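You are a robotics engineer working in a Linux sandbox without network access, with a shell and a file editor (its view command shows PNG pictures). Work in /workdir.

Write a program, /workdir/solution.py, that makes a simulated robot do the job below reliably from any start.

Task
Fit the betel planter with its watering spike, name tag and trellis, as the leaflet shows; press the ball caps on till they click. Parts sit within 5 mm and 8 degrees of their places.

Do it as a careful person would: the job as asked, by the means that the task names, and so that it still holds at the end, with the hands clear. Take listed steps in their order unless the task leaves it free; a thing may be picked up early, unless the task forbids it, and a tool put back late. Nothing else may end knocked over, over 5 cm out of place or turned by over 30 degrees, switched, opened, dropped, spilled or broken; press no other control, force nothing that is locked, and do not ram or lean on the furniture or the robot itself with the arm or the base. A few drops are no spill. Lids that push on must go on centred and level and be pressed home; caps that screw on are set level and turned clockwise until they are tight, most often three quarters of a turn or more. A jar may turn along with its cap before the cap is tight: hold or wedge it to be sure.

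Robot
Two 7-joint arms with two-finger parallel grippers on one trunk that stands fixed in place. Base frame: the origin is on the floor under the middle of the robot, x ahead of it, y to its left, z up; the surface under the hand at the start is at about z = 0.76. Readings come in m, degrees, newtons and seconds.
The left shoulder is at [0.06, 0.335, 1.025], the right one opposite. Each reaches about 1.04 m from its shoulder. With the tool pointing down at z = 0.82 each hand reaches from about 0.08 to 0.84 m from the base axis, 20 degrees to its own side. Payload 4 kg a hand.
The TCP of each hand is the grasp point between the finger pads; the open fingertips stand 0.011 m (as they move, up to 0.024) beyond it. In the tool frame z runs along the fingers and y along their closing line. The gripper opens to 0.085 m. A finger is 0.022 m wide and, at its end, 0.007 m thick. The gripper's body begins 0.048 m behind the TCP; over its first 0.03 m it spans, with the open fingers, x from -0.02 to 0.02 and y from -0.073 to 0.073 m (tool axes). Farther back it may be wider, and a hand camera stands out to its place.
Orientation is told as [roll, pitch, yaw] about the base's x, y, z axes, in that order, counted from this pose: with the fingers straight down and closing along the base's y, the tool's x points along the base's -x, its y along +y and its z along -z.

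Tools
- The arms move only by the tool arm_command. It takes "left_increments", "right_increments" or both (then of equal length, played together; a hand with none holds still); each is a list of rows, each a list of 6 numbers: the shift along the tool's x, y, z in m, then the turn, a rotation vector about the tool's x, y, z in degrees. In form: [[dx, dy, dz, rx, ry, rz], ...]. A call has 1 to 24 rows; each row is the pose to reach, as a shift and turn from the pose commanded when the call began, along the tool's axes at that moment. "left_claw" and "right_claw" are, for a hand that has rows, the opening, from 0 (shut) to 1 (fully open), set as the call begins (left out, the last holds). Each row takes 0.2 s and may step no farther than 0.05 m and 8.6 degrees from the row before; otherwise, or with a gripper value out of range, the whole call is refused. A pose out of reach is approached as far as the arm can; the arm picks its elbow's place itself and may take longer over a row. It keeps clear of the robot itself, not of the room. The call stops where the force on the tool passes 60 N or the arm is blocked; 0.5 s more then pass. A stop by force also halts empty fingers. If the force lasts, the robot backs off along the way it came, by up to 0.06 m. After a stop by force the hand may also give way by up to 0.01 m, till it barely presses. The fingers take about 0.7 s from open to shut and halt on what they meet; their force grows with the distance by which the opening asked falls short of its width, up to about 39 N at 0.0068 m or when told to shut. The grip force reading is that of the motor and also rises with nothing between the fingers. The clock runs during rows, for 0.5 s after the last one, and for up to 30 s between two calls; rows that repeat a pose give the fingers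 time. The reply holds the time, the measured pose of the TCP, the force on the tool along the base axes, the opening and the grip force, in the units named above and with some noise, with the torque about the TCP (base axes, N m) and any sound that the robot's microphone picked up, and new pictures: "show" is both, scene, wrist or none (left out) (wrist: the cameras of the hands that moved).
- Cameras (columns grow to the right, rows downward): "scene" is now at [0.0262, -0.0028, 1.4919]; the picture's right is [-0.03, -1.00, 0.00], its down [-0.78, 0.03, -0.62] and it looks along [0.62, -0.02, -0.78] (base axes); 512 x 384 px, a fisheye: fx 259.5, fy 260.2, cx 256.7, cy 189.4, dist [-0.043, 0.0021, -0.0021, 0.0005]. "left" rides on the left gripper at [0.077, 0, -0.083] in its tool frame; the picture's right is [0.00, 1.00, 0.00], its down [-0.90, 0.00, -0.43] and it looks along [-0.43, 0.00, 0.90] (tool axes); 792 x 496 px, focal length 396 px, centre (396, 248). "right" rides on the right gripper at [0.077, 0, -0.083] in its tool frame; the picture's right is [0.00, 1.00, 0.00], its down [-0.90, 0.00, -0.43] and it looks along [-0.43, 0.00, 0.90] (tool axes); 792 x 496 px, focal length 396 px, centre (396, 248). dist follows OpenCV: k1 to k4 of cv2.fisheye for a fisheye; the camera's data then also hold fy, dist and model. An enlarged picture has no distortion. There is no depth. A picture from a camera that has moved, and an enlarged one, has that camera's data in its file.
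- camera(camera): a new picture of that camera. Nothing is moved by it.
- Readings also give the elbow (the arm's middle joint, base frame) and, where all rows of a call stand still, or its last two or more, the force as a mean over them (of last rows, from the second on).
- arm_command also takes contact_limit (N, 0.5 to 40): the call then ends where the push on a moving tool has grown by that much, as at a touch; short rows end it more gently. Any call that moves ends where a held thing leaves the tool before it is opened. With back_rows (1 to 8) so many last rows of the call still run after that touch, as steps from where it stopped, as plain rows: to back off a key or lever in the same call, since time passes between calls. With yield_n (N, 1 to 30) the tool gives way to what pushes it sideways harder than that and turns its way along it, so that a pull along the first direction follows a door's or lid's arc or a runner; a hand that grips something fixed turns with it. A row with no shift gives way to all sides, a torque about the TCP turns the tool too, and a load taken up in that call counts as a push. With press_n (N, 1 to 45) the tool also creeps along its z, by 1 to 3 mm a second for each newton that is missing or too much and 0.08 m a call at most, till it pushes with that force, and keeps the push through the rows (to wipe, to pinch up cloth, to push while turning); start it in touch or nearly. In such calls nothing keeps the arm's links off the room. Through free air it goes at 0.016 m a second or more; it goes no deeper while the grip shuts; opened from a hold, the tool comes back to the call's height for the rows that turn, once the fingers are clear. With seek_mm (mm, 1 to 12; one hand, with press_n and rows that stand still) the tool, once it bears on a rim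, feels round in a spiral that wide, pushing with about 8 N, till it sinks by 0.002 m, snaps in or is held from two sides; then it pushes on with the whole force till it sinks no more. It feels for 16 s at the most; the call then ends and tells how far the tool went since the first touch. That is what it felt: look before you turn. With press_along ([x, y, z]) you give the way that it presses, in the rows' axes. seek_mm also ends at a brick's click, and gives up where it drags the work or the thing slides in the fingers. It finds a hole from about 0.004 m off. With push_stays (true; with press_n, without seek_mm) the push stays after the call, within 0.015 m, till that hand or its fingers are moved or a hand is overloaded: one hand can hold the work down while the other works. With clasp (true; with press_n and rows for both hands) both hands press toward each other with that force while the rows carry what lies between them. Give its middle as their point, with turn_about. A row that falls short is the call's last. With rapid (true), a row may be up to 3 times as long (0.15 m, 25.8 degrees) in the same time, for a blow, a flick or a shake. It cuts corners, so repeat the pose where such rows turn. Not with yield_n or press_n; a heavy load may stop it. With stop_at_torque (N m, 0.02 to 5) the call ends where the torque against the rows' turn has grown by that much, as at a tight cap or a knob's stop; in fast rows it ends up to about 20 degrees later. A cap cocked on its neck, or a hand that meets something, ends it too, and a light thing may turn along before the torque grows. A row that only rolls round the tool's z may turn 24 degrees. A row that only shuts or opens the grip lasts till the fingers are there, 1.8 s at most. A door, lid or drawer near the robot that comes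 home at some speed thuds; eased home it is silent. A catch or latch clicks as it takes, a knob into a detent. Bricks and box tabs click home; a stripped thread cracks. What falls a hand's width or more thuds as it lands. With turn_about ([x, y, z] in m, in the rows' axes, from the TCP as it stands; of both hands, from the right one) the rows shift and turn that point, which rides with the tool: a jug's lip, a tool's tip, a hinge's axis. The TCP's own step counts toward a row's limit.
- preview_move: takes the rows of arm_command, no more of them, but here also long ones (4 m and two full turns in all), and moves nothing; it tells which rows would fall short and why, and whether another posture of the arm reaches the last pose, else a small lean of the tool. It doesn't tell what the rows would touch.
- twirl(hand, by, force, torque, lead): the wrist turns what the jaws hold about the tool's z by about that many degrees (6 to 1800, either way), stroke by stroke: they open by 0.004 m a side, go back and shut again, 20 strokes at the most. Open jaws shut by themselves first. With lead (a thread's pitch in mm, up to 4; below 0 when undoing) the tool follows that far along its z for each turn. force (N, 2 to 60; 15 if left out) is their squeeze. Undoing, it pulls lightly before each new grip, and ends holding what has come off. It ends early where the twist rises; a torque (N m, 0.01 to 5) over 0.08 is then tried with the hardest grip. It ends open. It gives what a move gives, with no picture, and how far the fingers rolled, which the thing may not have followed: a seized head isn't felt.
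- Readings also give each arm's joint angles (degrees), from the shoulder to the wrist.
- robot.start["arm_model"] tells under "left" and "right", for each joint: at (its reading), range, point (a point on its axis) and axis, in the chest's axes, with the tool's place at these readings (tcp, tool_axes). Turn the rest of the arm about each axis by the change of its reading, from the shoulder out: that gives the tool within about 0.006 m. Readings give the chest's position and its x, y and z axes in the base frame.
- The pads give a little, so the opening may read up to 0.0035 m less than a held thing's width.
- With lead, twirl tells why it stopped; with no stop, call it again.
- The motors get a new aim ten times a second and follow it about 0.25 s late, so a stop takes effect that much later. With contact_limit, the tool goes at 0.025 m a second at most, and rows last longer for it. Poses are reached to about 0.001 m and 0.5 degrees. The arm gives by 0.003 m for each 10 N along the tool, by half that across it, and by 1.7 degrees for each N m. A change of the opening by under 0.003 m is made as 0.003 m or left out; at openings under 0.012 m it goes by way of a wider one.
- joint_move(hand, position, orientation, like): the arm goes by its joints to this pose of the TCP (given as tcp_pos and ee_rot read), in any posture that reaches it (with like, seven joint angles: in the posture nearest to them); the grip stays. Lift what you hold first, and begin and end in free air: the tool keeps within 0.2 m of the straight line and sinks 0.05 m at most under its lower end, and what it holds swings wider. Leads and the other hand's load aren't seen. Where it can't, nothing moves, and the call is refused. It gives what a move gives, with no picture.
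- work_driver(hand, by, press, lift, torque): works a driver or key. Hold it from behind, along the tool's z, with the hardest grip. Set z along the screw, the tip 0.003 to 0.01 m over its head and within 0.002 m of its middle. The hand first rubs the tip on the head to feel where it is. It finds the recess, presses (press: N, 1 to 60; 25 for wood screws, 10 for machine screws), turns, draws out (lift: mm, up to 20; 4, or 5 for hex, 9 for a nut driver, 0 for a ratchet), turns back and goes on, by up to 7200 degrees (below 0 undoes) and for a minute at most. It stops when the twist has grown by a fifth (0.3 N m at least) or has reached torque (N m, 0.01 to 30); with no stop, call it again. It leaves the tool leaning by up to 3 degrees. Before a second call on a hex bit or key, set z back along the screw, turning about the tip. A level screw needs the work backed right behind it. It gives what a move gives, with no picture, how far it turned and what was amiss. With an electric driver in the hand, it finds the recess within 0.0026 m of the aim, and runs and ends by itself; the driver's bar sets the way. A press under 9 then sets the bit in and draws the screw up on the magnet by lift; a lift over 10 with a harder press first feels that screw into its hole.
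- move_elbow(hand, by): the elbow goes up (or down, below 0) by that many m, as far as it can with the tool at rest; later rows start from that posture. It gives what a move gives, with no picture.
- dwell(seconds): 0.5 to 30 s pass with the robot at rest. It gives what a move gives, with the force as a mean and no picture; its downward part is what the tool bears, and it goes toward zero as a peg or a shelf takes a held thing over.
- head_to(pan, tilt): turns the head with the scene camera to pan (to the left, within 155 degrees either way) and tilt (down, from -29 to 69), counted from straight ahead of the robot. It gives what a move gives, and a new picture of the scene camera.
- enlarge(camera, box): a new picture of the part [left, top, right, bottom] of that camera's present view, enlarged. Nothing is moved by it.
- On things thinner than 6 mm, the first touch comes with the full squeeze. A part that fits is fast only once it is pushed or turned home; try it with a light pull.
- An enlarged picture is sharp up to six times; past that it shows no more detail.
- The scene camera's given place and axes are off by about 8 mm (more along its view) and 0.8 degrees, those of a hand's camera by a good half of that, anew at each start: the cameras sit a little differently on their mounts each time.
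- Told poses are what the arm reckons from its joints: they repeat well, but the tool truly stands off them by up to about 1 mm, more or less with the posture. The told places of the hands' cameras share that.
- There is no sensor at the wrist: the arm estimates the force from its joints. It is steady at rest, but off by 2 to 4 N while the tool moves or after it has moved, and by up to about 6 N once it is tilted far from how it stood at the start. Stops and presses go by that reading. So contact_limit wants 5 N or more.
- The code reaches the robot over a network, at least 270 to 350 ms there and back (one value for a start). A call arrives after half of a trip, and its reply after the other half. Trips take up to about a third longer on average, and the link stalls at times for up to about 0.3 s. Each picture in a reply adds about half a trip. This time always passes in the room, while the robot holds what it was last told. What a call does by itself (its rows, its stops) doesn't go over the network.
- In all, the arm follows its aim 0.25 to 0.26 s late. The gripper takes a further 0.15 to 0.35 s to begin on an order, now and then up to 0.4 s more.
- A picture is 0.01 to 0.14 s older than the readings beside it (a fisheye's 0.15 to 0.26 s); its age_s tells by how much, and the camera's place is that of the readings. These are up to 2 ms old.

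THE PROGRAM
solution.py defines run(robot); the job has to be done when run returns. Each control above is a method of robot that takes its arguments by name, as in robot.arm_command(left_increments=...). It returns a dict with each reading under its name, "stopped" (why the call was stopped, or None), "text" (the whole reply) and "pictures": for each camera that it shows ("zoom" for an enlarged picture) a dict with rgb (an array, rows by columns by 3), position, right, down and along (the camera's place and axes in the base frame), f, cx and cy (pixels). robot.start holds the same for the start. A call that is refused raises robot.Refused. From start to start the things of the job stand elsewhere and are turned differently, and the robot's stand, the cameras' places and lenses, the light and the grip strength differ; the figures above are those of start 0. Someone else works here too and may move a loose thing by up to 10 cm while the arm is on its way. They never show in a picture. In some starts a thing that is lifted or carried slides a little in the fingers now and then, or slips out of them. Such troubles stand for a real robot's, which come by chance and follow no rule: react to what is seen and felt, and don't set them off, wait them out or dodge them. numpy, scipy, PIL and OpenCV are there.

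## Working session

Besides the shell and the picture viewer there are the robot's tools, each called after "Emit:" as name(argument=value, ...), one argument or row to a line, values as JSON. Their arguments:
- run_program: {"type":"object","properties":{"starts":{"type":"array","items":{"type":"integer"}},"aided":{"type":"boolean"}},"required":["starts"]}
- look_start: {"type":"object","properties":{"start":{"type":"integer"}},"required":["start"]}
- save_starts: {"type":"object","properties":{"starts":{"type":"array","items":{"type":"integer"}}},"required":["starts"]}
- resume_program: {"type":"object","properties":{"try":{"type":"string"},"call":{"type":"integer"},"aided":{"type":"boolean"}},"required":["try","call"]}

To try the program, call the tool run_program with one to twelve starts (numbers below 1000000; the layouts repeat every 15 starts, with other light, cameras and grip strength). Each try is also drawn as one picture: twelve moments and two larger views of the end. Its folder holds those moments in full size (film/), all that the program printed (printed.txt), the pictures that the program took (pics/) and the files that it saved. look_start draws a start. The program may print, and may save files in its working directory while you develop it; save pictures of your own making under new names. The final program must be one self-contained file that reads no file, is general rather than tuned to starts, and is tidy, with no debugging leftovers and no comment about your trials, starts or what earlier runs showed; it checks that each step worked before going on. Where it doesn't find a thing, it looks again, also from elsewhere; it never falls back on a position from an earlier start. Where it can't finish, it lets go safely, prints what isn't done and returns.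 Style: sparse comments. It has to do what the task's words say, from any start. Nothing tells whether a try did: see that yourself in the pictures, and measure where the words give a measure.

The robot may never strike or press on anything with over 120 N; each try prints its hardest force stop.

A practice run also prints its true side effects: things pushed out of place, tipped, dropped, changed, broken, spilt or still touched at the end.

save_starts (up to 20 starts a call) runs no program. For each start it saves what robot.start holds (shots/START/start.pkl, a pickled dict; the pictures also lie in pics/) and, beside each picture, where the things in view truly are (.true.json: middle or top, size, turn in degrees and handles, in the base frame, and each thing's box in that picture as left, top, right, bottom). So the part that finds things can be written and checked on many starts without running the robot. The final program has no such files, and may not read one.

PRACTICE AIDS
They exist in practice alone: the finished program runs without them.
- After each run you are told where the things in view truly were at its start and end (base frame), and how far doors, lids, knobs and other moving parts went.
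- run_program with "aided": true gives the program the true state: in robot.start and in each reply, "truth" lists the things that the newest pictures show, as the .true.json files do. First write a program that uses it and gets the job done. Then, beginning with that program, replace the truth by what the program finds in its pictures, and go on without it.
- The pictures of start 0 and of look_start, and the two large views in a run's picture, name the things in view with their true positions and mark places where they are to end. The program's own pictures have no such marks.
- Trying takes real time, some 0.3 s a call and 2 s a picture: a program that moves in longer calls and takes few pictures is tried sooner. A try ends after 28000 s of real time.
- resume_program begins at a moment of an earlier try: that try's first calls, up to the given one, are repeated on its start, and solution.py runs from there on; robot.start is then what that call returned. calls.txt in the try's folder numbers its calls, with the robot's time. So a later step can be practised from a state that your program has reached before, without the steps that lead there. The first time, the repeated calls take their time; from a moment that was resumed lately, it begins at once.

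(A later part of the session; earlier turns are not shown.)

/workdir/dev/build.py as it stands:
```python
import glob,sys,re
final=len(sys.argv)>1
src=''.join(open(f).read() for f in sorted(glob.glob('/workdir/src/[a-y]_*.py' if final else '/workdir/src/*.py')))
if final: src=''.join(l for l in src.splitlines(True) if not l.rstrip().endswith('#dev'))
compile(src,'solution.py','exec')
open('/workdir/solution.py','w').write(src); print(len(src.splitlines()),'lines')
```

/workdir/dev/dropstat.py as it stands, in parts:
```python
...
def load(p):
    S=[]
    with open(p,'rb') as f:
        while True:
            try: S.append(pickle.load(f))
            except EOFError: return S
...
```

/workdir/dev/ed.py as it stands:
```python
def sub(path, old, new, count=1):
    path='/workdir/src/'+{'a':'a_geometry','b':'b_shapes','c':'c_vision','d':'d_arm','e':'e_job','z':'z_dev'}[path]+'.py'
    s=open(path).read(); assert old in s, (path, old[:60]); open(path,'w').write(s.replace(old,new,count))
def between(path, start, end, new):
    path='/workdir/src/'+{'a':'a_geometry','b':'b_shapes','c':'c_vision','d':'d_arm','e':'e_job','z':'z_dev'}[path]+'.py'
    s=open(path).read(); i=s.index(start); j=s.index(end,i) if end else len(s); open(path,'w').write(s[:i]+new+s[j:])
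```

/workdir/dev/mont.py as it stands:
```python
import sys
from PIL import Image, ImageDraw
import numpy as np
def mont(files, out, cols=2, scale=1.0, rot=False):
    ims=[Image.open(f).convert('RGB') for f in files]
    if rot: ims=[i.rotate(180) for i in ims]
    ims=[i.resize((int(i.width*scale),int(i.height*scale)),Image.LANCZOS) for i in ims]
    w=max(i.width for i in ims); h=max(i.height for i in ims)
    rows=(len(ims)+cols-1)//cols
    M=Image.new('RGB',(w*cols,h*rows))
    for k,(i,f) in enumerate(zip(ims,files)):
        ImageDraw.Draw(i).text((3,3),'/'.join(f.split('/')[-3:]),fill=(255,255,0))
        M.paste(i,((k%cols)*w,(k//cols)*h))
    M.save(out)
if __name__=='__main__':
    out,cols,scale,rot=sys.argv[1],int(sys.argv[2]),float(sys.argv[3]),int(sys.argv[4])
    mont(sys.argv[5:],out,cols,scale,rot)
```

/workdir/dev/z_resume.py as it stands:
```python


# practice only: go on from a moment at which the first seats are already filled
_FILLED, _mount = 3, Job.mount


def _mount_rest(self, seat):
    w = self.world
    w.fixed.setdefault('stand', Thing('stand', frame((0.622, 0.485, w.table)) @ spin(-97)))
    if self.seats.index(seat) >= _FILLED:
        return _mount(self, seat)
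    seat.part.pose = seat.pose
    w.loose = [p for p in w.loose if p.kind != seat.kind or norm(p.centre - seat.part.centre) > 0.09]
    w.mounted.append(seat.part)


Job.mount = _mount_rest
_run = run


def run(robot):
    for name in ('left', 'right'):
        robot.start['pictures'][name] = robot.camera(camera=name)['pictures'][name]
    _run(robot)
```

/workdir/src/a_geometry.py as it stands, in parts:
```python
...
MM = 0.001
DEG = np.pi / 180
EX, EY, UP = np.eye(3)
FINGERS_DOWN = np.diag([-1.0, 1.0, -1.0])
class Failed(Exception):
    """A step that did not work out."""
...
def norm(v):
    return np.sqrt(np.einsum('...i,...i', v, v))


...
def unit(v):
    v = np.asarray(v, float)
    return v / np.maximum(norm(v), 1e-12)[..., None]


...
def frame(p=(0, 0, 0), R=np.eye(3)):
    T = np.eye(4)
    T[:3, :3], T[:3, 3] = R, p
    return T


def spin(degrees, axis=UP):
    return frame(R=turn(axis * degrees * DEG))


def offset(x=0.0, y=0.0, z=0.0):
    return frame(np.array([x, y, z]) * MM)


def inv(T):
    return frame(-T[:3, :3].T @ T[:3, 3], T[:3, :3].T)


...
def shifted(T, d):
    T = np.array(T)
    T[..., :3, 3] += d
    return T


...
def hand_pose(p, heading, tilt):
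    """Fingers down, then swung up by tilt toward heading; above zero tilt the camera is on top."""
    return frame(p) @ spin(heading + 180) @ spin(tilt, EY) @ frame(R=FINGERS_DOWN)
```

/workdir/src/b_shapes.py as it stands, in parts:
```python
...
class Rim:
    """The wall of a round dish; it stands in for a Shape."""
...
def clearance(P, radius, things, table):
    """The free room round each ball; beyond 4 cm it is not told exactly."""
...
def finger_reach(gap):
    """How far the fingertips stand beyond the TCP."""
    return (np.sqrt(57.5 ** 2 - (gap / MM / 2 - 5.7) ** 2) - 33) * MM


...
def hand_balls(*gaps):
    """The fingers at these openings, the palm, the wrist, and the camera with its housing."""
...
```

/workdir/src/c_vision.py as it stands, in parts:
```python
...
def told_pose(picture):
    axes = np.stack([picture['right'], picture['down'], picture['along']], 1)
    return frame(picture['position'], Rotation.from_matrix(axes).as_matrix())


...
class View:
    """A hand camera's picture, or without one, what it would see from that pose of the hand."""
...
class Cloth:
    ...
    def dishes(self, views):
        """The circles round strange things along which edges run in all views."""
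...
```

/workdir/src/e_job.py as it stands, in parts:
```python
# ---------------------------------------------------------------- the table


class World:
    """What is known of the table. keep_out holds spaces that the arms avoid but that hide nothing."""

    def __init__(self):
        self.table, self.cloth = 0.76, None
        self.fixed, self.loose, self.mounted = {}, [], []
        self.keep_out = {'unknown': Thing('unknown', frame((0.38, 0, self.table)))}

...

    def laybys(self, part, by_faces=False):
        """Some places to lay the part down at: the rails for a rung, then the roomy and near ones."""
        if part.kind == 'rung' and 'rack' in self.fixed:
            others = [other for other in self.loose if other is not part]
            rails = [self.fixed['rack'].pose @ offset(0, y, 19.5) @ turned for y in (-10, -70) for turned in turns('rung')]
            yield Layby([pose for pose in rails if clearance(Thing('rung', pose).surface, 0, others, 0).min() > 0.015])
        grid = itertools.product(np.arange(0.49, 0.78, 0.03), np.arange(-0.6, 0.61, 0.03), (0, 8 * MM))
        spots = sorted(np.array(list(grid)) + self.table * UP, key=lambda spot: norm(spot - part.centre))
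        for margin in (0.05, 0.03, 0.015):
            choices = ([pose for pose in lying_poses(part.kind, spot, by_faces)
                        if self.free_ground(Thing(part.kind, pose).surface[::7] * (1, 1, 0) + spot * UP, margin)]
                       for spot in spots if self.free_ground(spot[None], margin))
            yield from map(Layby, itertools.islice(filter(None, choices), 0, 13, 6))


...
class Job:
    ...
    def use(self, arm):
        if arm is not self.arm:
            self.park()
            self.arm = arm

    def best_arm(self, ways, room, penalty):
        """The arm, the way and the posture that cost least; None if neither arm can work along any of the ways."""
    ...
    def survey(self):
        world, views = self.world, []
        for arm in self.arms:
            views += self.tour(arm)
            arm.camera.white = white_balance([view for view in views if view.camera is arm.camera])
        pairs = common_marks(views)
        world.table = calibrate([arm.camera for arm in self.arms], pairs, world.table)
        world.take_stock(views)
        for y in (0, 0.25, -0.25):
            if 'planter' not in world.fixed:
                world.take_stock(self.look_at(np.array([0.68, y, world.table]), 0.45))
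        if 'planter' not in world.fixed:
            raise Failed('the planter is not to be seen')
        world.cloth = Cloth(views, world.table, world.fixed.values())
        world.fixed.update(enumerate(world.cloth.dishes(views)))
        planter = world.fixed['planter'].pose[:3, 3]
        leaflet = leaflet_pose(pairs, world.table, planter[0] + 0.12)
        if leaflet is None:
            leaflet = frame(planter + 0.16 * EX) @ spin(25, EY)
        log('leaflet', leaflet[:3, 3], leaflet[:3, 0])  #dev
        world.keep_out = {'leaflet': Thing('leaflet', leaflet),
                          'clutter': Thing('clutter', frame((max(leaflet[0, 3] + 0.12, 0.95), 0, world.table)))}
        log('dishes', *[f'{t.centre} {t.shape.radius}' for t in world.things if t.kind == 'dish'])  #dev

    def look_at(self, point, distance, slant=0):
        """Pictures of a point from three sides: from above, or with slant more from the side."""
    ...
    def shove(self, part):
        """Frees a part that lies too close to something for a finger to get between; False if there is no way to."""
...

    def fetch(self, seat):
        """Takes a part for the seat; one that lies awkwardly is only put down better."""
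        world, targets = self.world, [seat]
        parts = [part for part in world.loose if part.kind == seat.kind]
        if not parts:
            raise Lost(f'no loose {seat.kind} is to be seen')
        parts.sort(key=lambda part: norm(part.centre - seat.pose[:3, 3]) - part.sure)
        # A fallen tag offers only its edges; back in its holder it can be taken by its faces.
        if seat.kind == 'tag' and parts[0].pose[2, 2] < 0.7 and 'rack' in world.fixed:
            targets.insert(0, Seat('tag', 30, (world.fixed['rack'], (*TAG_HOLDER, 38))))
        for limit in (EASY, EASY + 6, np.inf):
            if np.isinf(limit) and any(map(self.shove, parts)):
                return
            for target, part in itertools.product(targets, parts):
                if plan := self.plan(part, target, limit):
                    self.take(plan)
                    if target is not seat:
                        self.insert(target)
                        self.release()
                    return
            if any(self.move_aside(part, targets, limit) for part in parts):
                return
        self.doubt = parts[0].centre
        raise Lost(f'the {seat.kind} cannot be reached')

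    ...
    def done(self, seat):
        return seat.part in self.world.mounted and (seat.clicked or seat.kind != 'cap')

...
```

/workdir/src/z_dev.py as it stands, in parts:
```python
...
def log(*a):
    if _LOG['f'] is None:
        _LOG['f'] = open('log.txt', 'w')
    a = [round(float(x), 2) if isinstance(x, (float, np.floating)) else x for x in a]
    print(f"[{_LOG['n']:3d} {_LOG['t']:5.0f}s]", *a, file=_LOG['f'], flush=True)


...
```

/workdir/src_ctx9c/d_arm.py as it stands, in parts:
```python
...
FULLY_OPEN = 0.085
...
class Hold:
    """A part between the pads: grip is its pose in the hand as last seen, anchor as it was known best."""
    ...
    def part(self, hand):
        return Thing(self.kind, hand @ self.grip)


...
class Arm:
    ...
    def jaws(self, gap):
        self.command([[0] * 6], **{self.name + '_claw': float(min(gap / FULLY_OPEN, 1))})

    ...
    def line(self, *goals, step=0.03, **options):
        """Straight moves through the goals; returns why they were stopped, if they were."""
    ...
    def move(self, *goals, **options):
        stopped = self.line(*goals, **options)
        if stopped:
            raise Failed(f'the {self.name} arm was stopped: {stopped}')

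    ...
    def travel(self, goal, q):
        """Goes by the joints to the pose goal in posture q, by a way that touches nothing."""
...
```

View /tmp/s.png

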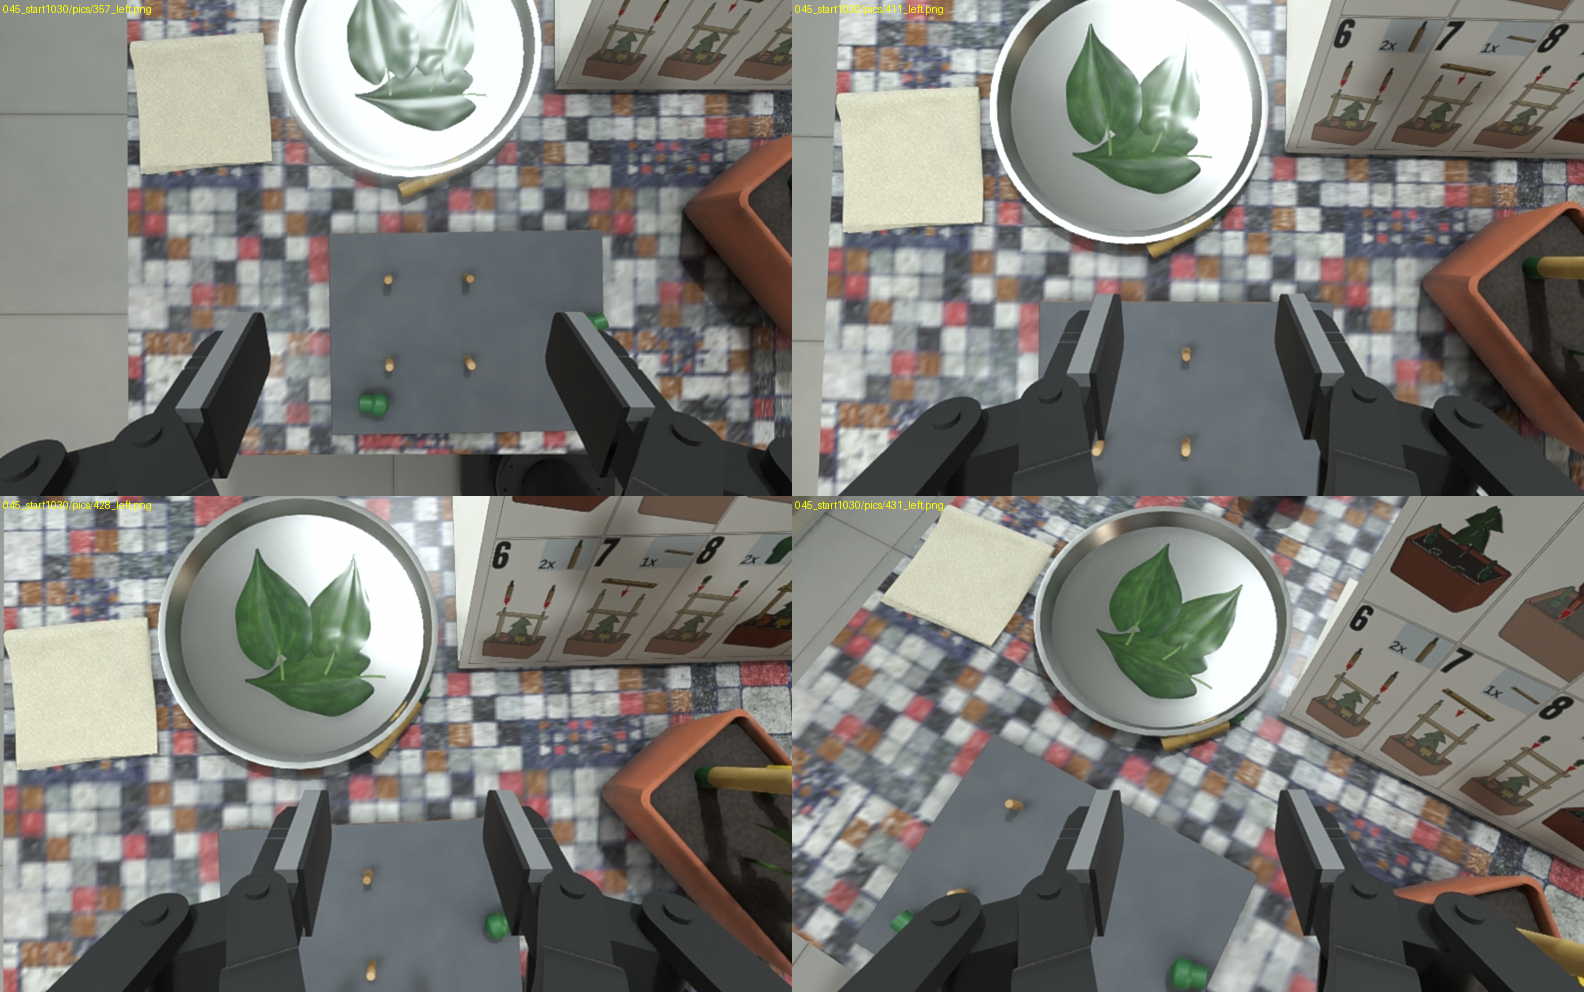

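```bash
cd /workdir && cp -r src src_ctx10a && cat dev/ed.py && cat > /tmp/e.py <<'EOF'
exec(open('/workdir/dev/ed.py').read())
sub('e', """        self.fixed, self.loose, self.mounted = {}, [], []
""", """        self.fixed, self.loose, self.mounted, self.unmoved_dishes = {}, [], [], []
""")
sub('e', """        world.fixed.update(enumerate(world.cloth.dishes(views)))
""", """        world.unmoved_dishes = list(world.cloth.dishes(views))
        world.fixed.update(enumerate(world.unmoved_dishes))
""")
sub('e', """    def laybys(self, part, by_faces=False):
""", """    def dish_pushes(self, dish, part):
        \"\"\"(angle off the best, place on the rim with x inward) for sliding a dish off a part without crowding anything.\"\"\"
        away, radius = np.arctan2(*(dish.centre - part.centre)[1::-1]) / DEG, dish.shape.radius
        rim = dish.centre + Rim.HEIGHT / 3 * UP + radius * np.array([spin(a)[:3, 0] for a in range(0, 360, 5)])
        others = [thing for thing in self.things if thing.kind not in ('dish', 'clutter') and thing is not part]
        for aside in (-50, -40, -30, 30, 40, 50):
            place = dish.pose @ spin(away + aside) @ frame(-radius * EX)
            before, after = (clearance(rim + d * place[:3, 0], 0, others, 0).min() for d in (0, DISH_SLIDE))
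            if after > min(before, 0.01) - MM:
                yield abs(aside), place

    def laybys(self, part, by_faces=False):
""")
sub('e', """# ---------------------------------------------------------------- the table

""", """# ---------------------------------------------------------------- the table

DISH_SLIDE = 33 * MM

""")
sub('e', """    def fetch(self, seat):
""", """    def slide_dish(self, part):
        \"\"\"Slides a dish a little, and only once, off a part that has got under its rim; False if that is not done.\"\"\"
        world = self.world
        dish = next((d for d in world.unmoved_dishes if -0.015 < norm(part.centre - d.centre) - d.shape.radius < 0.02), None)
        pushes = list(itertools.product(world.dish_pushes(dish, part), (0, 180))) if dish else []
        if not pushes:
            return False
        # The fingers' side edges, 11 mm from their middle, do the pushing.
        path = [(-0.01, 0.08), (-0.01, 0.03), (-0.01, 0.008), (0, 0.008), (DISH_SLIDE, 0.008), (DISH_SLIDE - 0.005, 0.08)]
        way = np.array([[place @ hand_pose((x - 11 * MM, 0, z + finger_reach(0)), heading, 0) for x, z in path]
                        for (_, place), heading in pushes])
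        room = world.room(way, hand_balls(0), dish).min(1)
        if not (best := self.best_arm(way, room, np.array([aside / 10 for (aside, _), _ in pushes]))):
            return False
        arm, (above, _, behind, touch, end, _), q = best
        log('SLIDE DISH', dish.centre, touch[:3, 3], end[:3, 3])  #dev
        self.use(arm)
        arm.jaws(0)
        arm.travel(above, q)
        world.unmoved_dishes.remove(dish)
        world.cloth.strange[norm(world.cloth.points - part.centre) < 0.1] = -0.05
        self.doubt, along = part.centre, unit((end - touch)[:3, 3])
        if not arm.line(behind, step=5 * MM, contact_limit=8):
            arm.line(end, step=3 * MM, contact_limit=12)
            dish.pose = shifted(dish.pose, along * max((arm.pose - touch)[:3, 3] @ along, 0))
            arm.line(shifted(arm.aim, -5 * MM * along))
        arm.line(arm.aim @ offset(z=-70), step=0.012)
        return True

    def fetch(self, seat):
""")
sub('e', "any(map(self.shove, parts)):", "any(self.slide_dish(part) or self.shove(part) for part in parts):")
EOF
python /tmp/e.py && sed -e 's/_FILLED, _mount = 3/_FILLED, _mount = 6/' -e 's/(0.622, 0.485, w.table)) @ spin(-97)/(0.559, 0.344, w.table)) @ spin(-89)/' dev/z_resume.py > dev/z_resume1030.py && cp dev/z_resume1030.py src/zz_resume.py && python dev/build.py && rm src/zz_resume.py; cat dev/dish.py | head -50; cat dev/replay.py
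```

```text
def sub(path, old, new, count=1):
    path='/workdir/src/'+{'a':'a_geometry','b':'b_shapes','c':'c_vision','d':'d_arm','e':'e_job','z':'z_dev'}[path]+'.py'
    s=open(path).read(); assert old in s, (path, old[:60]); open(path,'w').write(s.replace(old,new,count))
def between(path, start, end, new):
    path='/workdir/src/'+{'a':'a_geometry','b':'b_shapes','c':'c_vision','d':'d_arm','e':'e_job','z':'z_dev'}[path]+'.py'
    s=open(path).read(); i=s.index(start); j=s.index(end,i) if end else len(s); open(path,'w').write(s[:i]+new+s[j:])
1935 lines
exec(open('/workdir/dev/replay.py').read())
from scipy.signal import fftconvolve
def truth_of(run):
    out={}
    if os.path.exists(run+'/truth.pkl'):
        f=open(run+'/truth.pkl','rb')
        while True:
            try: n,T=pickle.load(f)
            except EOFError: break
            for t in T: out.setdefault(t['name'],t)
    return out
def calibrated(run):
    cache='/tmp/cal_'+os.path.basename(run)+'.pkl'
    job=Job(Mock(0)); P=[p for p in pics_of(run) if not os.path.basename(p).startswith('000')]
    views=[view_at(job,p) for p in P[:10]]
    for arm in job.arms: arm.camera.white=white_balance([v for v in views if v.camera is arm.camera])
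    if os.path.exists(cache): table,mounts=pickle.load(open(cache,'rb'))
    else:
        table=calibrate([a.camera for a in job.arms],common_marks(views),0.76); mounts=[a.camera.mount for a in job.arms]; pickle.dump((table,mounts),open(cache,'wb'))
    for a,m in zip(job.arms,mounts): a.camera.mount=m
    return views,table
def scores(views,table,h=21*MM):
    cells=np.moveaxis(np.indices((400,900)),0,-1); P=np.dstack([Cloth.CORNER+Cloth.CELL*cells,np.full(cells.shape[:2],table+h)])
    field=weight=0
    for view in views:
        pixels=view.project(P).astype('f4')
        top=np.log(cv2.remap(view.image,pixels,None,cv2.INTER_LINEAR).sum(2)+30)
        inside=(np.abs(pixels-view.middle)<view.middle-12).all(2)
        a,b=np.gradient(top); g=(a+1j*b)**2
        field=field+g/(np.abs(g)+0.03**2)*inside; weight=weight+inside
    field=field/(weight+0.5)
    ring=np.add.outer(np.arange(-85,86),1j*np.arange(-85,86)); R=np.arange(30,80); S=[]
    for r in R:
        on=np.maximum(1-np.abs(np.abs(ring)-r),0)
        S.append(fftconvolve(field,on*np.exp(-2j*np.angle(ring)),'same').real/on.sum())
    return np.array(S),R,field
if __name__=='__main__':
    for run in sys.argv[1:]:
        views,table=calibrated(run); T=truth_of(run); t0=time.time(); S,R,field=scores(views,table); best=S.max(0); out=[]
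        for _ in range(4):
            i,j=np.unravel_index(best.argmax(),best.shape); xy=Cloth.CORNER+Cloth.CELL*np.array([i,j]); k=S[:,i,j].argmax()
            name=next((f"{n[-5:]} d{((xy-T[n]['centre'][:2])/MM).round()}" for n in('steel thali','side plate') if n in T and norm(xy-T[n]['centre'][:2])<.04),f'?{xy.round(2)}')
            outer=R[np.flatnonzero(S[:,i,j]>0.6*S[k,i,j])[-1]]*2
            out.append(f"{best[i,j]:.2f} r{R[k]*2}/{outer} {name}")
            best[max(i-40,0):i+40,max(j-40,0):j+40]=0
        print(run[-3:],' | '.join(out),f'{time.time()-t0:.1f}s',flush=True)
# survey of a run of the final build, from its pictures alone
exec(open('/workdir/dev/offline.py').read().split("\nif __name__")[0])
def pics_of(run):
    return sorted([p for p in glob.glob(run+'/pics/*.png') if 'scene' not in p],key=lambda p:int(os.path.basename(p).split('_')[0]))
def picture(path):
    j=json.load(open(path[:-3]+'json')); j['rgb']=np.array(Image.open(path).convert('RGB'))
    for k in ('position','right','down','along'): j[k]=np.array(j[k])
    return j
def view_at(job,path,gap=FULLY_OPEN):
    arm=job.left if 'left' in path else job.right; p=picture(path)
    return View(arm.camera,told_pose(p)@inv(arm.camera.on_hand),gap,p)
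def surveyed(run,n=0):
    job=Job(Mock(0)); P=[p for p in pics_of(run) if not os.path.basename(p).startswith('000')]
    for a in job.arms: setq(a,np.radians([-58,1,-13,95,1,78,-10]))
    tours={a.name:[view_at(job,p) for p in P[:10] if a.name in p] for a in job.arms}
    job.tour=lambda arm:tours[arm.name]; job.survey(); job.views=tours['left']+tours['right']
    return job
def map_image(job):
    c=job.world.cloth; G=np.moveaxis(np.indices((400,900)),0,-1)*c.CELL+c.CORNER
    im=np.zeros((400,900,3),'u1'); im[c.bare>0]=(90,160,90); im[c.strange>-0.008]=(60,60,200); im[c.strange>0]=(40,40,250)
    im[clearance(np.dstack([G,np.full(G.shape[:2],0.764)]),0,job.world.solids,0)<0]=(200,200,200)
    return im
def top_view(job,view,z=0.0):
    c=job.world.cloth; G=np.moveaxis(np.indices((400,900)),0,-1)*c.CELL+c.CORNER
    return cv2.remap(view.rgb[...,::-1],view.project(np.dstack([G,np.full(G.shape[:2],job.world.table+z)])).astype('f4'),None,cv2.INTER_LINEAR)
```

Emit:
resume_program(
  try="041_start1030",
  call=305,
)

```text
start 1030: the program ran to its end; ended at 1461 s after 317 calls; force stops 0; side effects: none; picture: runs/046_start1030/film.png
truly, at the start (base frame, m): betel planter middle [0.653, 0.004, 0.854], turned 39.0 degrees; long cane middle [0.618, 0.43, 0.839], turned -89.0 degrees; rung middle [0.521, -0.349, 0.782], turned -93.0 degrees; short cane middle [0.528, 0.429, 0.812], turned -89.0 degrees; long cane middle [0.619, 0.345, 0.839], turned -89.0 degrees; rung middle [0.581, -0.351, 0.782], turned -93.0 degrees; short cane middle [0.529, 0.344, 0.812], turned -89.0 degrees; watering spike middle [0.689, -0.415, 0.802], turned -93.0 degrees; name tag middle [0.653, -0.415, 0.807], turned -93.0 degrees; ball cap middle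 [0.484, 0.446, 0.78], turned -97.0 degrees; ball cap middle [0.567, 0.215, 0.78], turned 108.0 degrees; cane board middle [0.559, 0.344, 0.775], turned -89.0 degrees
truly, at the end (base frame, m): betel planter middle [0.653, 0.004, 0.854], turned 39.0 degrees; long cane middle [0.595, -0.044, 0.921], turned -41.0 degrees; rung middle [0.653, 0.003, 1.042], turned -141.0 degrees; short cane middle [0.596, -0.044, 1.012], turned 100.0 degrees; long cane middle [0.711, 0.051, 0.921], turned -109.0 degrees; rung middle [0.653, 0.004, 0.964], turned -140.0 degrees; short cane middle [0.712, 0.051, 1.012], turned -65.0 degrees; watering spike middle [0.644, -0.042, 0.839], turned -114.0 degrees; ball cap middle [0.596, -0.044, 1.062], turned 107.0 degrees; ball cap middle [0.712, 0.051, 1.062], turned 123.0 degrees
DONE 1451.5
```

```bash
cd /workdir && grep -v travel runs/046_start1030/log.txt | cut -c1-200 | sed -n 10,60p; python - <<'EOF'
import pickle
f=open('/workdir/runs/046_start1030/calls.pkl','rb')
while True:
    try: n,name,kw,r=pickle.load(f)
    except EOFError: break
    if 44<=n<=53 and 'left_tcp_pos' in r: print(n,name,kw if name=='arm_command' else '',r['left_tcp_pos'],r['left_force'],r['stopped'])
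EOF
ls runs/046_start1030/pics | grep png | awk -F_ '$1>385 && $1<440' | tr '\n' ' '
```

```text
[ 33   738s] leaflet [0.82 0.03 0.76] [ 0.87  0.   -0.5 ]
[ 33   738s] dishes [0.86 0.41 0.76] 0.136 [ 0.81 -0.58  0.76] 0.084
[ 48   787s] find short cane
[ 66   825s] find short cane 0.75 [730.8 376.2 768.9] t90
[ 66   825s] BEST left inf [ 0.  0. -1.]
[ 66   825s] BEST left -11.1 [ 0.17 -0.03 -0.98]
[ 66   825s] SHOVE short cane [0.73 0.38 0.77] [0.71 0.43 0.79] [0.69 0.35 0.79] [ 0.17 -0.03 -0.98]
[ 81   890s] find short cane 0.66 [742.6 347.  768. ] t90
[ 81   890s] BEST left inf [ 0.  0. -1.]
[ 81   890s] BEST left -6.45 [ 0.56  0.1  -0.82]
[ 81   890s] SHOVE short cane [0.74 0.35 0.77] [0.7  0.4  0.78] [0.72 0.32 0.78] [ 0.56  0.1  -0.82]
[ 97   962s] find short cane 0.75 [776.4 296.7 769. ] t90
[ 97   962s] BEST left 4.12 [ 0.  0. -1.]
[ 97   962s] SLIDE DISH [0.86 0.41 0.76] [0.72 0.35 0.79] [0.75 0.36 0.79]
[112  1025s] PLAN short cane 4.66 left tilt 90.0 at [-19.   0.   8.] tool [-0. -0. -1.]
[113  1035s] sights [11. 33. -0.] [-11. -33.   0.]
[118  1042s] before taking 0.86 [ 0.03 -0.17 -1.31] 90.0
[120  1045s] before taking 0.86 [ 0.07 -0.24 -1.32] 90.0
[122  1050s] gap 16.0 17.0
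[123  1052s] LAY DOWN [0.52 0.07 0.79] [0.87 0.5  0.  ]
[141  1088s] SEATED short cane 0.04 1.14 1.2
[151  1112s] find short cane 0.81 [548.1  95.7 767.9] t90
[151  1112s] PLAN short cane 5.67 left tilt 90.0 at [-19.   0.  60.] tool [ 0. -0. -1.]
[152  1117s] sights [-18.  30.  -0.] [ 18. -30.   0.]
[156  1122s] before taking 0.82 [-0.47 -0.2  -0.09] 90.0
[158  1124s] before taking 0.82 [-0.45 -0.11 -0.34] 90.0
[160  1129s] gap 16.5 17.0
[161  1131s] place [ 0.42 -0.91 -0.  ] shy -1.0
[161  1131s] sights [  4. 134.   0.] [-105.   84.    0.]
[168  1145s] measure long cane 0.78 [ 0.18 -0.09 -0.39] [-0.12  0.   -0.  ]
[170  1148s] in hand 0.49 [ 0.01 -1.06 -0.01] [-0.   -0.02  0.03]
[170  1148s] in hand 0.83 [ 0.44 -1.06 -3.95] [-0.03 -0.42  0.03]
[170  1148s] in hand 0.82 [ 0.59 -1.06 -4.1 ] [-0.04 -0.79  0.02]
[170  1148s] in hand 0.83 [ 0.37 -1.06 -3.81] [-0.02 -0.13  0.03]
[170  1148s] SLID 1.61 [ 0.59 -1.06 -4.1 ] [-0.04 -0.79  0.02]
[172  1152s] INSERT short cane [0. 0.] high 3.18 [ 0.2  -0.13] [-1.2, 6.0, 4.6]
[175  1156s] SEATED short cane 0.85 -0.57 1.38
[175  1156s] PLAN rung 2.48 right tilt 20.0 at [-2.  0. 23.] tool [ 0.01  0.34 -0.94]
[181  1171s] sights [-35.   2.   0.] [35. -2. 40.]
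[186  1181s] before taking 0.84 [ 0.23  0.27 -0.25] 0.0
[188  1184s] before taking 0.88 [ 0.14  0.31 -0.13] 0.0
[190  1189s] gap 22.0 22.0
[191  1191s] place [ 0.26  0.22 -0.94] shy -1.0
[191  1191s] sights [-22.  27.   0.] [ 22. -27.  40.] [-100.   -5.    0.] [-39. -78.  40.]
[201  1207s] measure short cane 0.84 [-0.07 -0.15 -0.15] [-0.58  0.59 -0.  ]
[201  1207s] measure short cane 0.83 [-0.06  1.8  -0.56] [ 1.49 -0.21 -0.  ]
[203  1209s] in hand 0.8 [ 0.54 -0.67 -0.14] [ 0.05 -0.25  0.  ]
[203  1209s] in hand 0.79 [ 0.27 -0.67 -1.66] [ 0.01 -0.03  0.02]
[203  1209s] in hand 0.79 [ 0.22 -0.7  -1.1 ] [ 0.   -0.65  0.01]
[203  1209s] in hand 0.78 [ 0.22 -0.64 -2.7 ] [0.03 0.83 0.04]
[205  1213s] INSERT rung [0. 0.] high -0.5 [-0.53 -0.56] [-1.4, -1.7, 3.0]
44 joint_move  [0.3, 0.5801, 1.1003] [0.8, 0.8, -0.5] None
46 joint_move  [0.3, 0.5801, 1.1003] [0.0, 1.1, 1.0] None
47 joint_move  [0.3001, 0.58, 1.1003] [-0.8, 1.3, -1.0] None
49 joint_move  [0.3002, 0.5799, 1.1002] [0.0, 1.0, -1.2] None
50 joint_move  [0.3, 0.58, 1.1003] [-0.8, 1.4, -1.0] None
51 joint_move  [0.3001, 0.58, 1.1002] [-1.0, 1.3, -0.4] None
52 arm_command {'left_claw': 1.0} [0.3001, 0.58, 1.1003] [-1.0, 1.2, -0.4] None
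53 joint_move  [0.4132, 0.5489, 1.1013] [0.2, -0.5, -1.1] None
386_right.png 391_right.png 393_right.png 396_right.png 399_right.png 402_right.png 410_left.png 412_left.png 415_left.png 418_left.png 421_left.png 431_left.png 434_left.png 437_left.png 
```

```bash
cd /workdir && cat > /tmp/e.py <<'EOF'
exec(open('/workdir/dev/ed.py').read())
between('e', "        pushes = list(itertools.product(world.dish_pushes(dish, part), (0, 180)))", "        arm, (above, _, behind, touch, end, _), q = best", """        pushes = list(world.dish_pushes(dish, part)) if dish else []
        if not pushes:
            return False
        # The slanted fingers meet the rim with their side edges, 7 mm ahead of their tips' middle.
        asides, places = map(np.array, zip(*pushes))
        path = [(-10, 80), (-10, 30), (-10, 10), (0, 10), (DISH_SLIDE / MM, 10), (DISH_SLIDE / MM - 30, 70)]
        way = np.stack([places @ offset(x - 7, 0, z) @ hand_pose((0, 0, 0), 0, 25) @ offset(z=-finger_reach(0) / MM)
                        for x, z in path], 1)
        if not (best := self.best_arm(way, world.room(way, hand_balls(0), dish).min(1), asides / 10)):
            return False
""")
EOF
python /tmp/e.py && cp dev/z_resume1030.py src/zz_resume.py && python dev/build.py && rm src/zz_resume.py; P=runs/046_start1030/pics; ls $P | grep png | awk -F_ '$1>440 && $1<510' | tr '\n' ' '; python dev/mont.py /tmp/s.png 2 0.8 0 $(ls $P/*.png | awk -F'[/_]' '$5>444 && $5<480' | head -6)
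```

```text
1935 lines
449_left.png 451_left.png 454_left.png 465_left.png 467_left.png 470_left.png 474_left.png 476_left.png 478_left.png 492_left.png 496_left.png 500_left.png 504_left.png 508_left.png 
```

View /tmp/s.png

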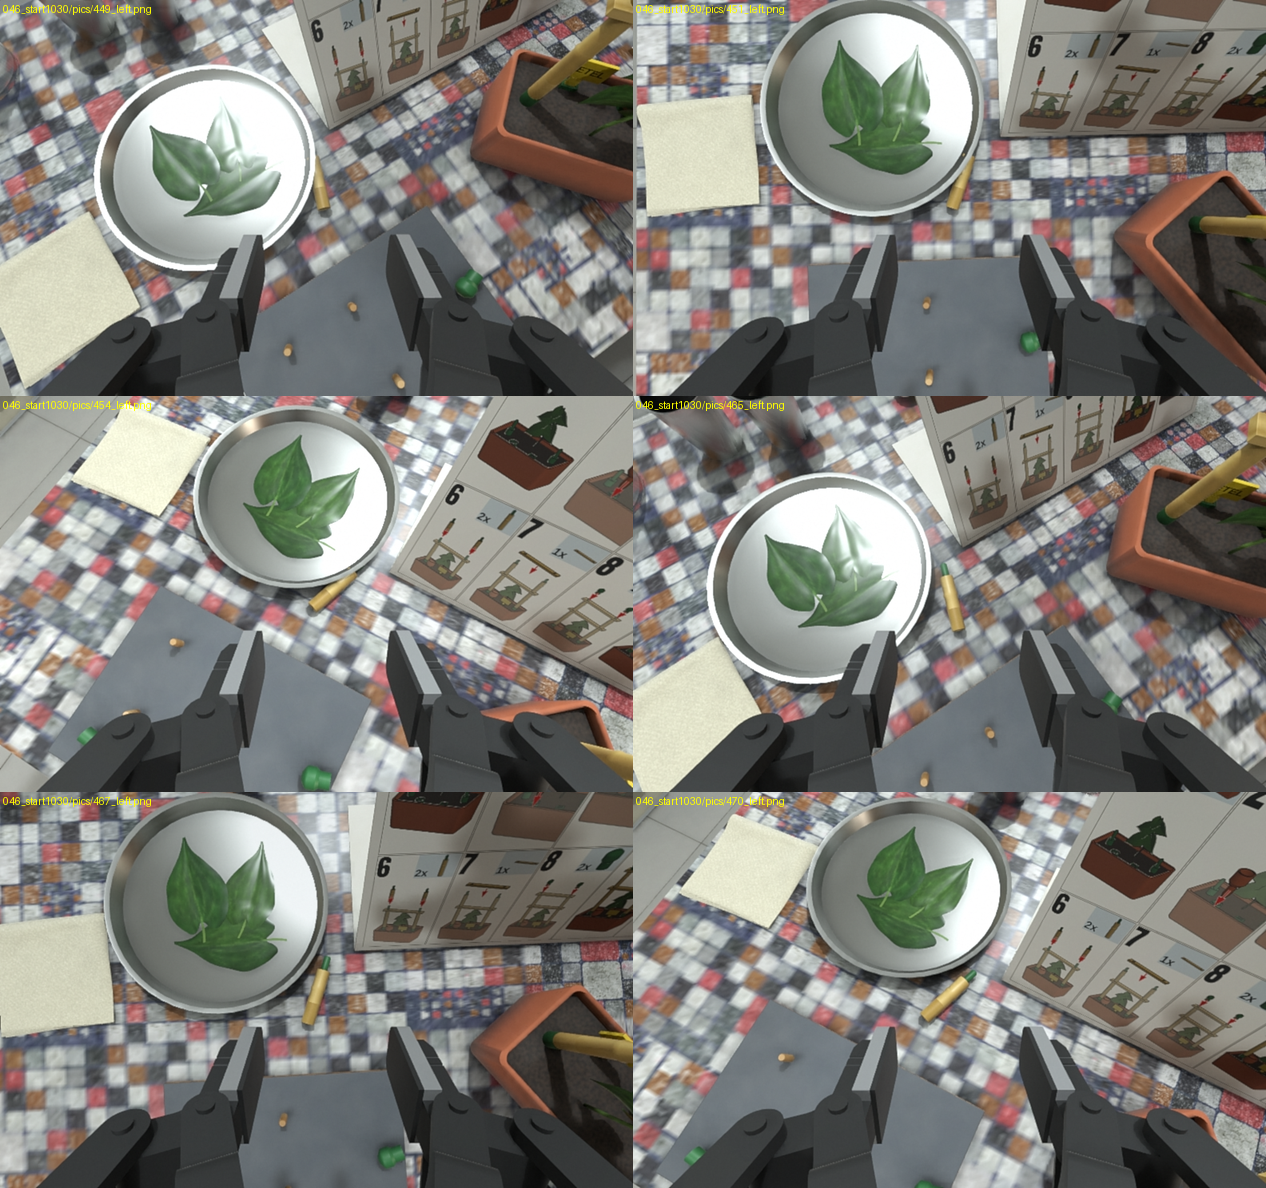

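Emit:
resume_program(
  try="041_start1030",
  call=305,
)

```text
start 1030: the program ran to its end; ended at 1260 s after 258 calls; force stops 0; side effects: none; picture: runs/047_start1030/film.png
truly, at the start (base frame, m): betel planter middle [0.653, 0.004, 0.854], turned 39.0 degrees; long cane middle [0.618, 0.43, 0.839], turned -89.0 degrees; rung middle [0.521, -0.349, 0.782], turned -93.0 degrees; short cane middle [0.528, 0.429, 0.812], turned -89.0 degrees; long cane middle [0.619, 0.345, 0.839], turned -89.0 degrees; rung middle [0.581, -0.351, 0.782], turned -93.0 degrees; short cane middle [0.529, 0.344, 0.812], turned -89.0 degrees; watering spike middle [0.689, -0.415, 0.802], turned -93.0 degrees; name tag middle [0.653, -0.415, 0.807], turned -93.0 degrees; ball cap middle [0.484, 0.446, 0.78], turned -97.0 degrees; ball cap middle [0.567, 0.215, 0.78], turned 108.0 degrees; cane board middle [0.559, 0.344, 0.775], turned -89.0 degrees
truly, at the end (base frame, m): betel planter middle [0.653, 0.004, 0.854], turned 39.0 degrees; long cane middle [0.596, -0.044, 0.921], turned -41.0 degrees; rung middle [0.654, 0.003, 1.042], turned -140.0 degrees; short cane middle [0.596, -0.044, 1.012], turned 112.0 degrees; long cane middle [0.711, 0.051, 0.921], turned -110.0 degrees; rung middle [0.653, 0.004, 0.964], turned -141.0 degrees; short cane middle [0.712, 0.051, 1.013], turned -66.0 degrees; watering spike middle [0.644, -0.042, 0.839], turned -114.0 degrees; ball cap middle [0.596, -0.044, 1.062], turned 108.0 degrees; ball cap middle [0.712, 0.051, 1.062], turned 166.0 degrees
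DONE 1251.3
```

```bash
cd /workdir && grep -v travel runs/047_start1030/log.txt | cut -c1-200 | sed -n 10,32p; cat dev/z_miss.py; cat runs/042_start1027/solution.py; cut -c1-230 runs/042_start1027/printed.txt; sed -n 66,100p runs/041_start1027/calls.txt | tr '\n' ';'
```

```text
[ 41   763s] find cap 0.84 [568.6 217.8 779.4] t96 0.72 [484.9 449.5 778.5] t96
[ 41   763s] leaflet [0.83 0.03 0.76] [ 0.89  0.   -0.45]
[ 41   763s] dishes [0.86 0.41 0.76] 0.136 [ 0.81 -0.58  0.76] 0.084
[ 41   763s] BEST left 4.69 [ 0.31  0.28 -0.91]
[ 41   763s] SLIDE DISH [0.86 0.41 0.76] [0.75 0.3  0.79] [0.77 0.33 0.79]
[ 62   840s] PLAN short cane 4.18 left tilt -90.0 at [19. -0.  8.] tool [-0. -0. -1.]
[ 63   849s] sights [-32. -14.   0.] [32. 14. -0.]
[ 68   856s] before taking 0.82 [ 0.32 -1.78 -0.15] 90.0
[ 70   858s] before taking 0.85 [ 0.4  -1.87 -0.22] 90.0
[ 72   863s] gap 15.5 17.0
[ 73   865s] LAY DOWN [0.58 0.11 0.79] [-0.87 -0.5   0.  ]
[ 91   900s] SEATED short cane 0.05 -0.43 1.1
[101   924s] find short cane 0.82 [549.4  91.3 767.9] t90
[101   924s] PLAN short cane 5.64 left tilt -90.0 at [19. -0. 60.] tool [ 0. -0. -1.]
[102   928s] sights [-18.  30.  -0.] [ 18. -30.   0.]
[106   934s] before taking 0.83 [-0.3  -0.21  0.28] 90.0
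[108   936s] before taking 0.83 [-0.27 -0.31  0.14] 90.0
[110   941s] gap 16.8 17.0
[111   943s] place [-0.1 -1.  -0. ] shy -1.0
[111   943s] sights [-39. -36.   0.] [35. -3.  0.]
[117   951s] measure long cane 0.63 [-0.79 -1.34 -1.12] [0.55 0.12 0.  ]
[119   953s] in hand 0.66 [ 0.09 -0.84 -0.01] [-0.06 -0.   -0.01]
[119   953s] in hand 0.66 [ 0.39 -0.83 -0.02] [-0.05 -0.2  -0.01]


# practice only: stop after the tag; on odd layouts let the tag go beside its slot first
_nudges, _mount, _missed = nudges, Job.mount, []
_insert = Job.insert


def _insert_beside(self, seat):
    if seat.kind != 'tag' or _missed or not _MISS:
        return _insert(self, seat)
    _missed.append(1)
    arm, placing = self.arm, self.easiest_placing(seat)
    rng = np.random.default_rng(int(abs(arm.q[0]) * 1e6))
    off = seat.pose[:3, :3] @ np.array([rng.uniform(-6, 6), -rng.uniform(3, 9), 0]) * MM
    goal = shifted(seat.poses[placing.pose] @ inv(arm.hold.grip), off + UP * (seat.depth + 0.018))
    arm.travel(goal, arm.posture(goal, placing.q))
    arm.line(shifted(goal, -0.025 * UP), step=2 * MM, contact_limit=6)
    log('PRACTICE MISS', off / MM)


def _mount_till_tag(self, seat):
    _mount(self, seat)
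    if seat.kind == 'tag':
        self.look_at(seat.part.centre, 0.3, 30)
        raise Failed('practice ends')


Job.insert, Job.mount = _insert_beside, _mount_till_tag
import numpy as np
from scipy.spatial.transform import Rotation
def show(r,name):
    print(name,r['time'],r['right_tcp_pos'],r['right_ee_rot'],r['right_force'],r['right_moment'],r['right_finger_gap'],(r['stopped'] or '')[:90])
def tag(robot):
    r=robot.camera(camera='right')
    for t in r.get('truth',[]):
        if 'tag' in t['name'] or 'planter' in t['name']: print({k:t[k] for k in t if k in('name','centre','yaw','tilt')})
def run(robot):
    r=robot.start; show(r,'start'); tag(robot)
    R=Rotation.from_euler('xyz',r['right_ee_rot'],degrees=True).as_matrix()@np.diag([-1,1,-1])
    down=-R[2]
    def go(mm,n,**k):
        r=robot.arm_command(right_increments=[[*(down*mm*0.001*(i+1)/n),0,0,0] for i in range(n)],**k); show(r,f'go {mm} {k}')
    show(robot.dwell(seconds=1),'dwell')
    go(-12,2); tag(robot)
    for i in range(8): go(2,1)
    tag(robot)
    go(-16,2)
    go(30,20,contact_limit=6); tag(robot)
start 202.3 [0.5383, 0.0461, 0.935] [0.1, 9.9, -138.7] [-0.8, -1.6, 0.1] [0.18, -0.09, 0.04] 0.0039 stopped in row 7 (right hand): the force on the tool changed by as much as was asked; the 
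{'name': 'betel planter', 'centre': [0.6, 0.056, 0.854], 'yaw': -139.0, 'tilt': 0}
{'name': 'name tag', 'centre': [0.551, 0.057, 0.88], 'yaw': -139.0, 'tilt': 7}
dwell 204.8 [0.5383, 0.0461, 0.935] [0.1, 9.9, -138.7] [-0.7, -1.4, -0.3] [0.17, -0.09, 0.05] 0.0039 
go -12 {} 206.0 [0.5377, 0.0456, 0.9469] [0.1, 9.9, -138.7] [-0.9, -1.8, -0.8] [0.21, -0.06, -0.11] 0.0039 
{'name': 'betel planter', 'centre': [0.6, 0.056, 0.854], 'yaw': -139.0, 'tilt': 0}
{'name': 'name tag', 'centre': [0.551, 0.057, 0.892], 'yaw': -139.0, 'tilt': 7}
go 2 {} 207.6 [0.5378, 0.0452, 0.9443] [0.1, 9.9, -138.7] [0.0, -1.7, -0.7] [0.2, 0.0, 0.02] 0.0039 
go 2 {} 208.7 [0.5379, 0.0458, 0.9425] [0.1, 9.9, -138.7] [0.6, -2.1, -0.8] [0.27, 0.04, -0.01] 0.0039 
go 2 {} 209.8 [0.5381, 0.0457, 0.9403] [0.1, 9.9, -138.7] [0.9, -2.4, -0.6] [0.33, 0.15, 0.05] 0.0039 
go 2 {} 211.0 [0.5379, 0.0458, 0.9386] [0.1, 9.9, -138.7] [0.6, -2.2, -0.2] [0.34, 0.1, 0.12] 0.0039 
go 2 {} 212.1 [0.5381, 0.0458, 0.9362] [0.1, 9.9, -138.7] [0.2, -2.1, -0.3] [0.3, 0.08, 0.04] 0.0039 
go 2 {} 213.2 [0.5381, 0.0459, 0.9351] [0.1, 9.9, -138.7] [0.0, -1.7, 0.5] [0.22, 0.04, -0.02] 0.0039 
go 2 {} 214.2 [0.5381, 0.0459, 0.9351] [0.1, 10.0, -138.7] [-0.6, -2.3, 2.9] [0.2, 0.04, -0.01] 0.0039 
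go 2 {} 215.3 [0.538, 0.046, 0.9351] [0.1, 10.0, -138.7] [-1.0, -2.8, 5.6] [0.16, 0.09, -0.01] 0.0039 
{'name': 'betel planter', 'centre': [0.6, 0.056, 0.854], 'yaw': -139.0, 'tilt': 0}
{'name': 'name tag', 'centre': [0.551, 0.057, 0.88], 'yaw': -139.0, 'tilt': 7}
go -16 {} 217.2 [0.5383, 0.0467, 0.9468] [0.1, 9.9, -138.7] [0.8, -1.8, -1.4] [0.28, 0.11, -0.01] 0.0039 
go 30 {'contact_limit': 6} 220.3 [0.5385, 0.0463, 0.9352] [0.1, 9.9, -138.7] [0.1, -0.8, 0.2] [0.04, 0.04, 0.02] 0.0039 stopped in row 11 (right hand): the force on the tool changed by as much as was asked; the
{'name': 'betel planter', 'centre': [0.6, 0.056, 0.854], 'yaw': -139.0, 'tilt': 0}
{'name': 'name tag', 'centre': [0.551, 0.057, 0.88], 'yaw': -139.0, 'tilt': 7}
66 173.0 s camera;67 174.8 s arm_command;68 175.2 s camera;69 177.2 s arm_command;70 177.7 s camera;71 181.0 s arm_command;72 182.7 s arm_command;73 184.8 s arm_command;74 188.3 s joint_move;75 191.3 s joint_move;76 193.9 s joint_move;77 194.3 s camera;78 196.5 s arm_command;79 196.9 s camera;80 199.0 s arm_command;81 200.1 s arm_command;82 202.3 s arm_command;83 203.4 s arm_command;84 204.5 s arm_command;85 206.8 s arm_command;86 207.8 s arm_command;87 208.9 s arm_command;88 211.2 s arm_command;89 212.2 s arm_command;90 213.3 s arm_command;91 215.7 s arm_command;92 216.8 s arm_command;93 217.9 s arm_command;94 220.2 s arm_command;95 221.3 s arm_command;96 222.3 s arm_command;97 224.8 s arm_command;98 225.9 s arm_command;99 226.9 s arm_command;100 229.2 s arm_command;
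```

```bash
cd /workdir && cat > dev/z_tag1027.py <<'EOF'


# practice only: go on from try 041 on start 1027 with the tipped tag in the right hand
import glob as _glob, json as _json
from PIL import Image as _Image
_FEW = False
_mount, _tour, _survey, _nudges, _asked = Job.mount, Job.tour, Job.survey, nudges, []


def _old_view(arm, path):
    j = _json.load(open(path[:-3] + 'json'))
    j['rgb'] = np.array(_Image.open(path).convert('RGB'))
    for k in ('position', 'right', 'down', 'along'):
        j[k] = np.array(j[k])
    return View(arm.camera, told_pose(j) @ inv(arm.camera.on_hand), FULLY_OPEN, j)


def _old_survey(self):
    P = sorted(p for p in _glob.glob('/workdir/runs/041_start1027/pics/*.png') if 'scene' not in p and '/000' not in p)[:10]
    self.tour = lambda arm: [_old_view(arm, p) for p in P if arm.name in p]
    _survey(self)
    del self.tour


def nudges(kind):
    _asked.append(kind)
    return _nudges(kind)[:2] if _FEW and len(_asked) == 1 else _nudges(kind)


def _mount_rest(self, seat):
    w, arm = self.world, self.right
    w.loose = [p for p in w.loose if p.kind != seat.kind]
    if seat.kind == 'spike':
        seat.part.pose = seat.pose
        return w.mounted.append(seat.part)
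    hand = frame((0.617, -0.3358, 0.8556), Rotation.from_euler('xyz', [0.1, 10, -93.2], degrees=True).as_matrix() @ FINGERS_DOWN)
    grip = inv(hand) @ frame((0.618, -0.316, 0.807 - 0.039)) @ spin(-93.2)
    grip[1, 3] = 0
    arm.hold = Hold('tag', grip, 4 * MM)
    arm.move(shifted(arm.aim, 0.025 * UP))
    _mount(self, seat)
    self.look_at(seat.part.centre, 0.3, 30)
    raise Failed('practice ends')


Job.mount, Job.survey = _mount_rest, _old_survey
_run = run


def run(robot):
    for name in ('left', 'right'):
        robot.start['pictures'][name] = robot.camera(camera=name)['pictures'][name]
    _run(robot)
EOF
cp dev/z_tag1027.py src/zz_t.py && python dev/build.py && rm src/zz_t.py
```

```text
1964 lines
```

Emit:
resume_program(
  try="041_start1027",
  call=82,
  aided=true,
)

```text
start 1027: the program ran to its end; ended at 740 s after 261 calls; force stops 0; side effects: none; picture: runs/048_start1027/film.png
truly, at the start (base frame, m): betel planter middle [0.6, 0.056, 0.854], turned -139.0 degrees; long cane middle [0.662, 0.479, 0.839], turned -96.0 degrees; rung middle [0.486, -0.249, 0.782], turned -93.0 degrees; short cane middle [0.573, 0.489, 0.812], turned -96.0 degrees; long cane middle [0.653, 0.395, 0.839], turned -96.0 degrees; rung middle [0.546, -0.252, 0.782], turned -93.0 degrees; short cane middle [0.563, 0.405, 0.812], turned -96.0 degrees; watering spike middle [0.661, -0.208, 0.802], turned -112.0 degrees; name tag middle [0.618, -0.316, 0.807], turned -93.0 degrees; ball cap middle [0.552, 0.359, 0.78], turned 39.0 degrees; ball cap middle [0.439, 0.441, 0.771], turned 66.0 degrees; cane board middle [0.593, 0.402, 0.775], turned -96.0 degrees; rung board middle [0.556, -0.252, 0.782], turned -93.0 degrees
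truly, at the end (base frame, m): betel planter middle [0.601, 0.056, 0.854], turned -139.0 degrees; long cane middle [0.662, 0.479, 0.839], turned -96.0 degrees; rung middle [0.486, -0.249, 0.782], turned -93.0 degrees; short cane middle [0.573, 0.489, 0.812], turned -96.0 degrees; long cane middle [0.653, 0.395, 0.839], turned -96.0 degrees; rung middle [0.546, -0.252, 0.782], turned -93.0 degrees; short cane middle [0.563, 0.405, 0.812], turned -96.0 degrees; watering spike middle [0.607, 0.103, 0.839], turned -67.0 degrees; name tag middle [0.552, 0.059, 0.839], turned 41.0 degrees; ball cap middle [0.552, 0.359, 0.78], turned 39.0 degrees; ball cap middle [0.439, 0.441, 0.771], turned 66.0 degrees
Not finished: practice ends. Not fitted: long cane, long cane, rung, short cane, short cane, rung, cap, cap.
```

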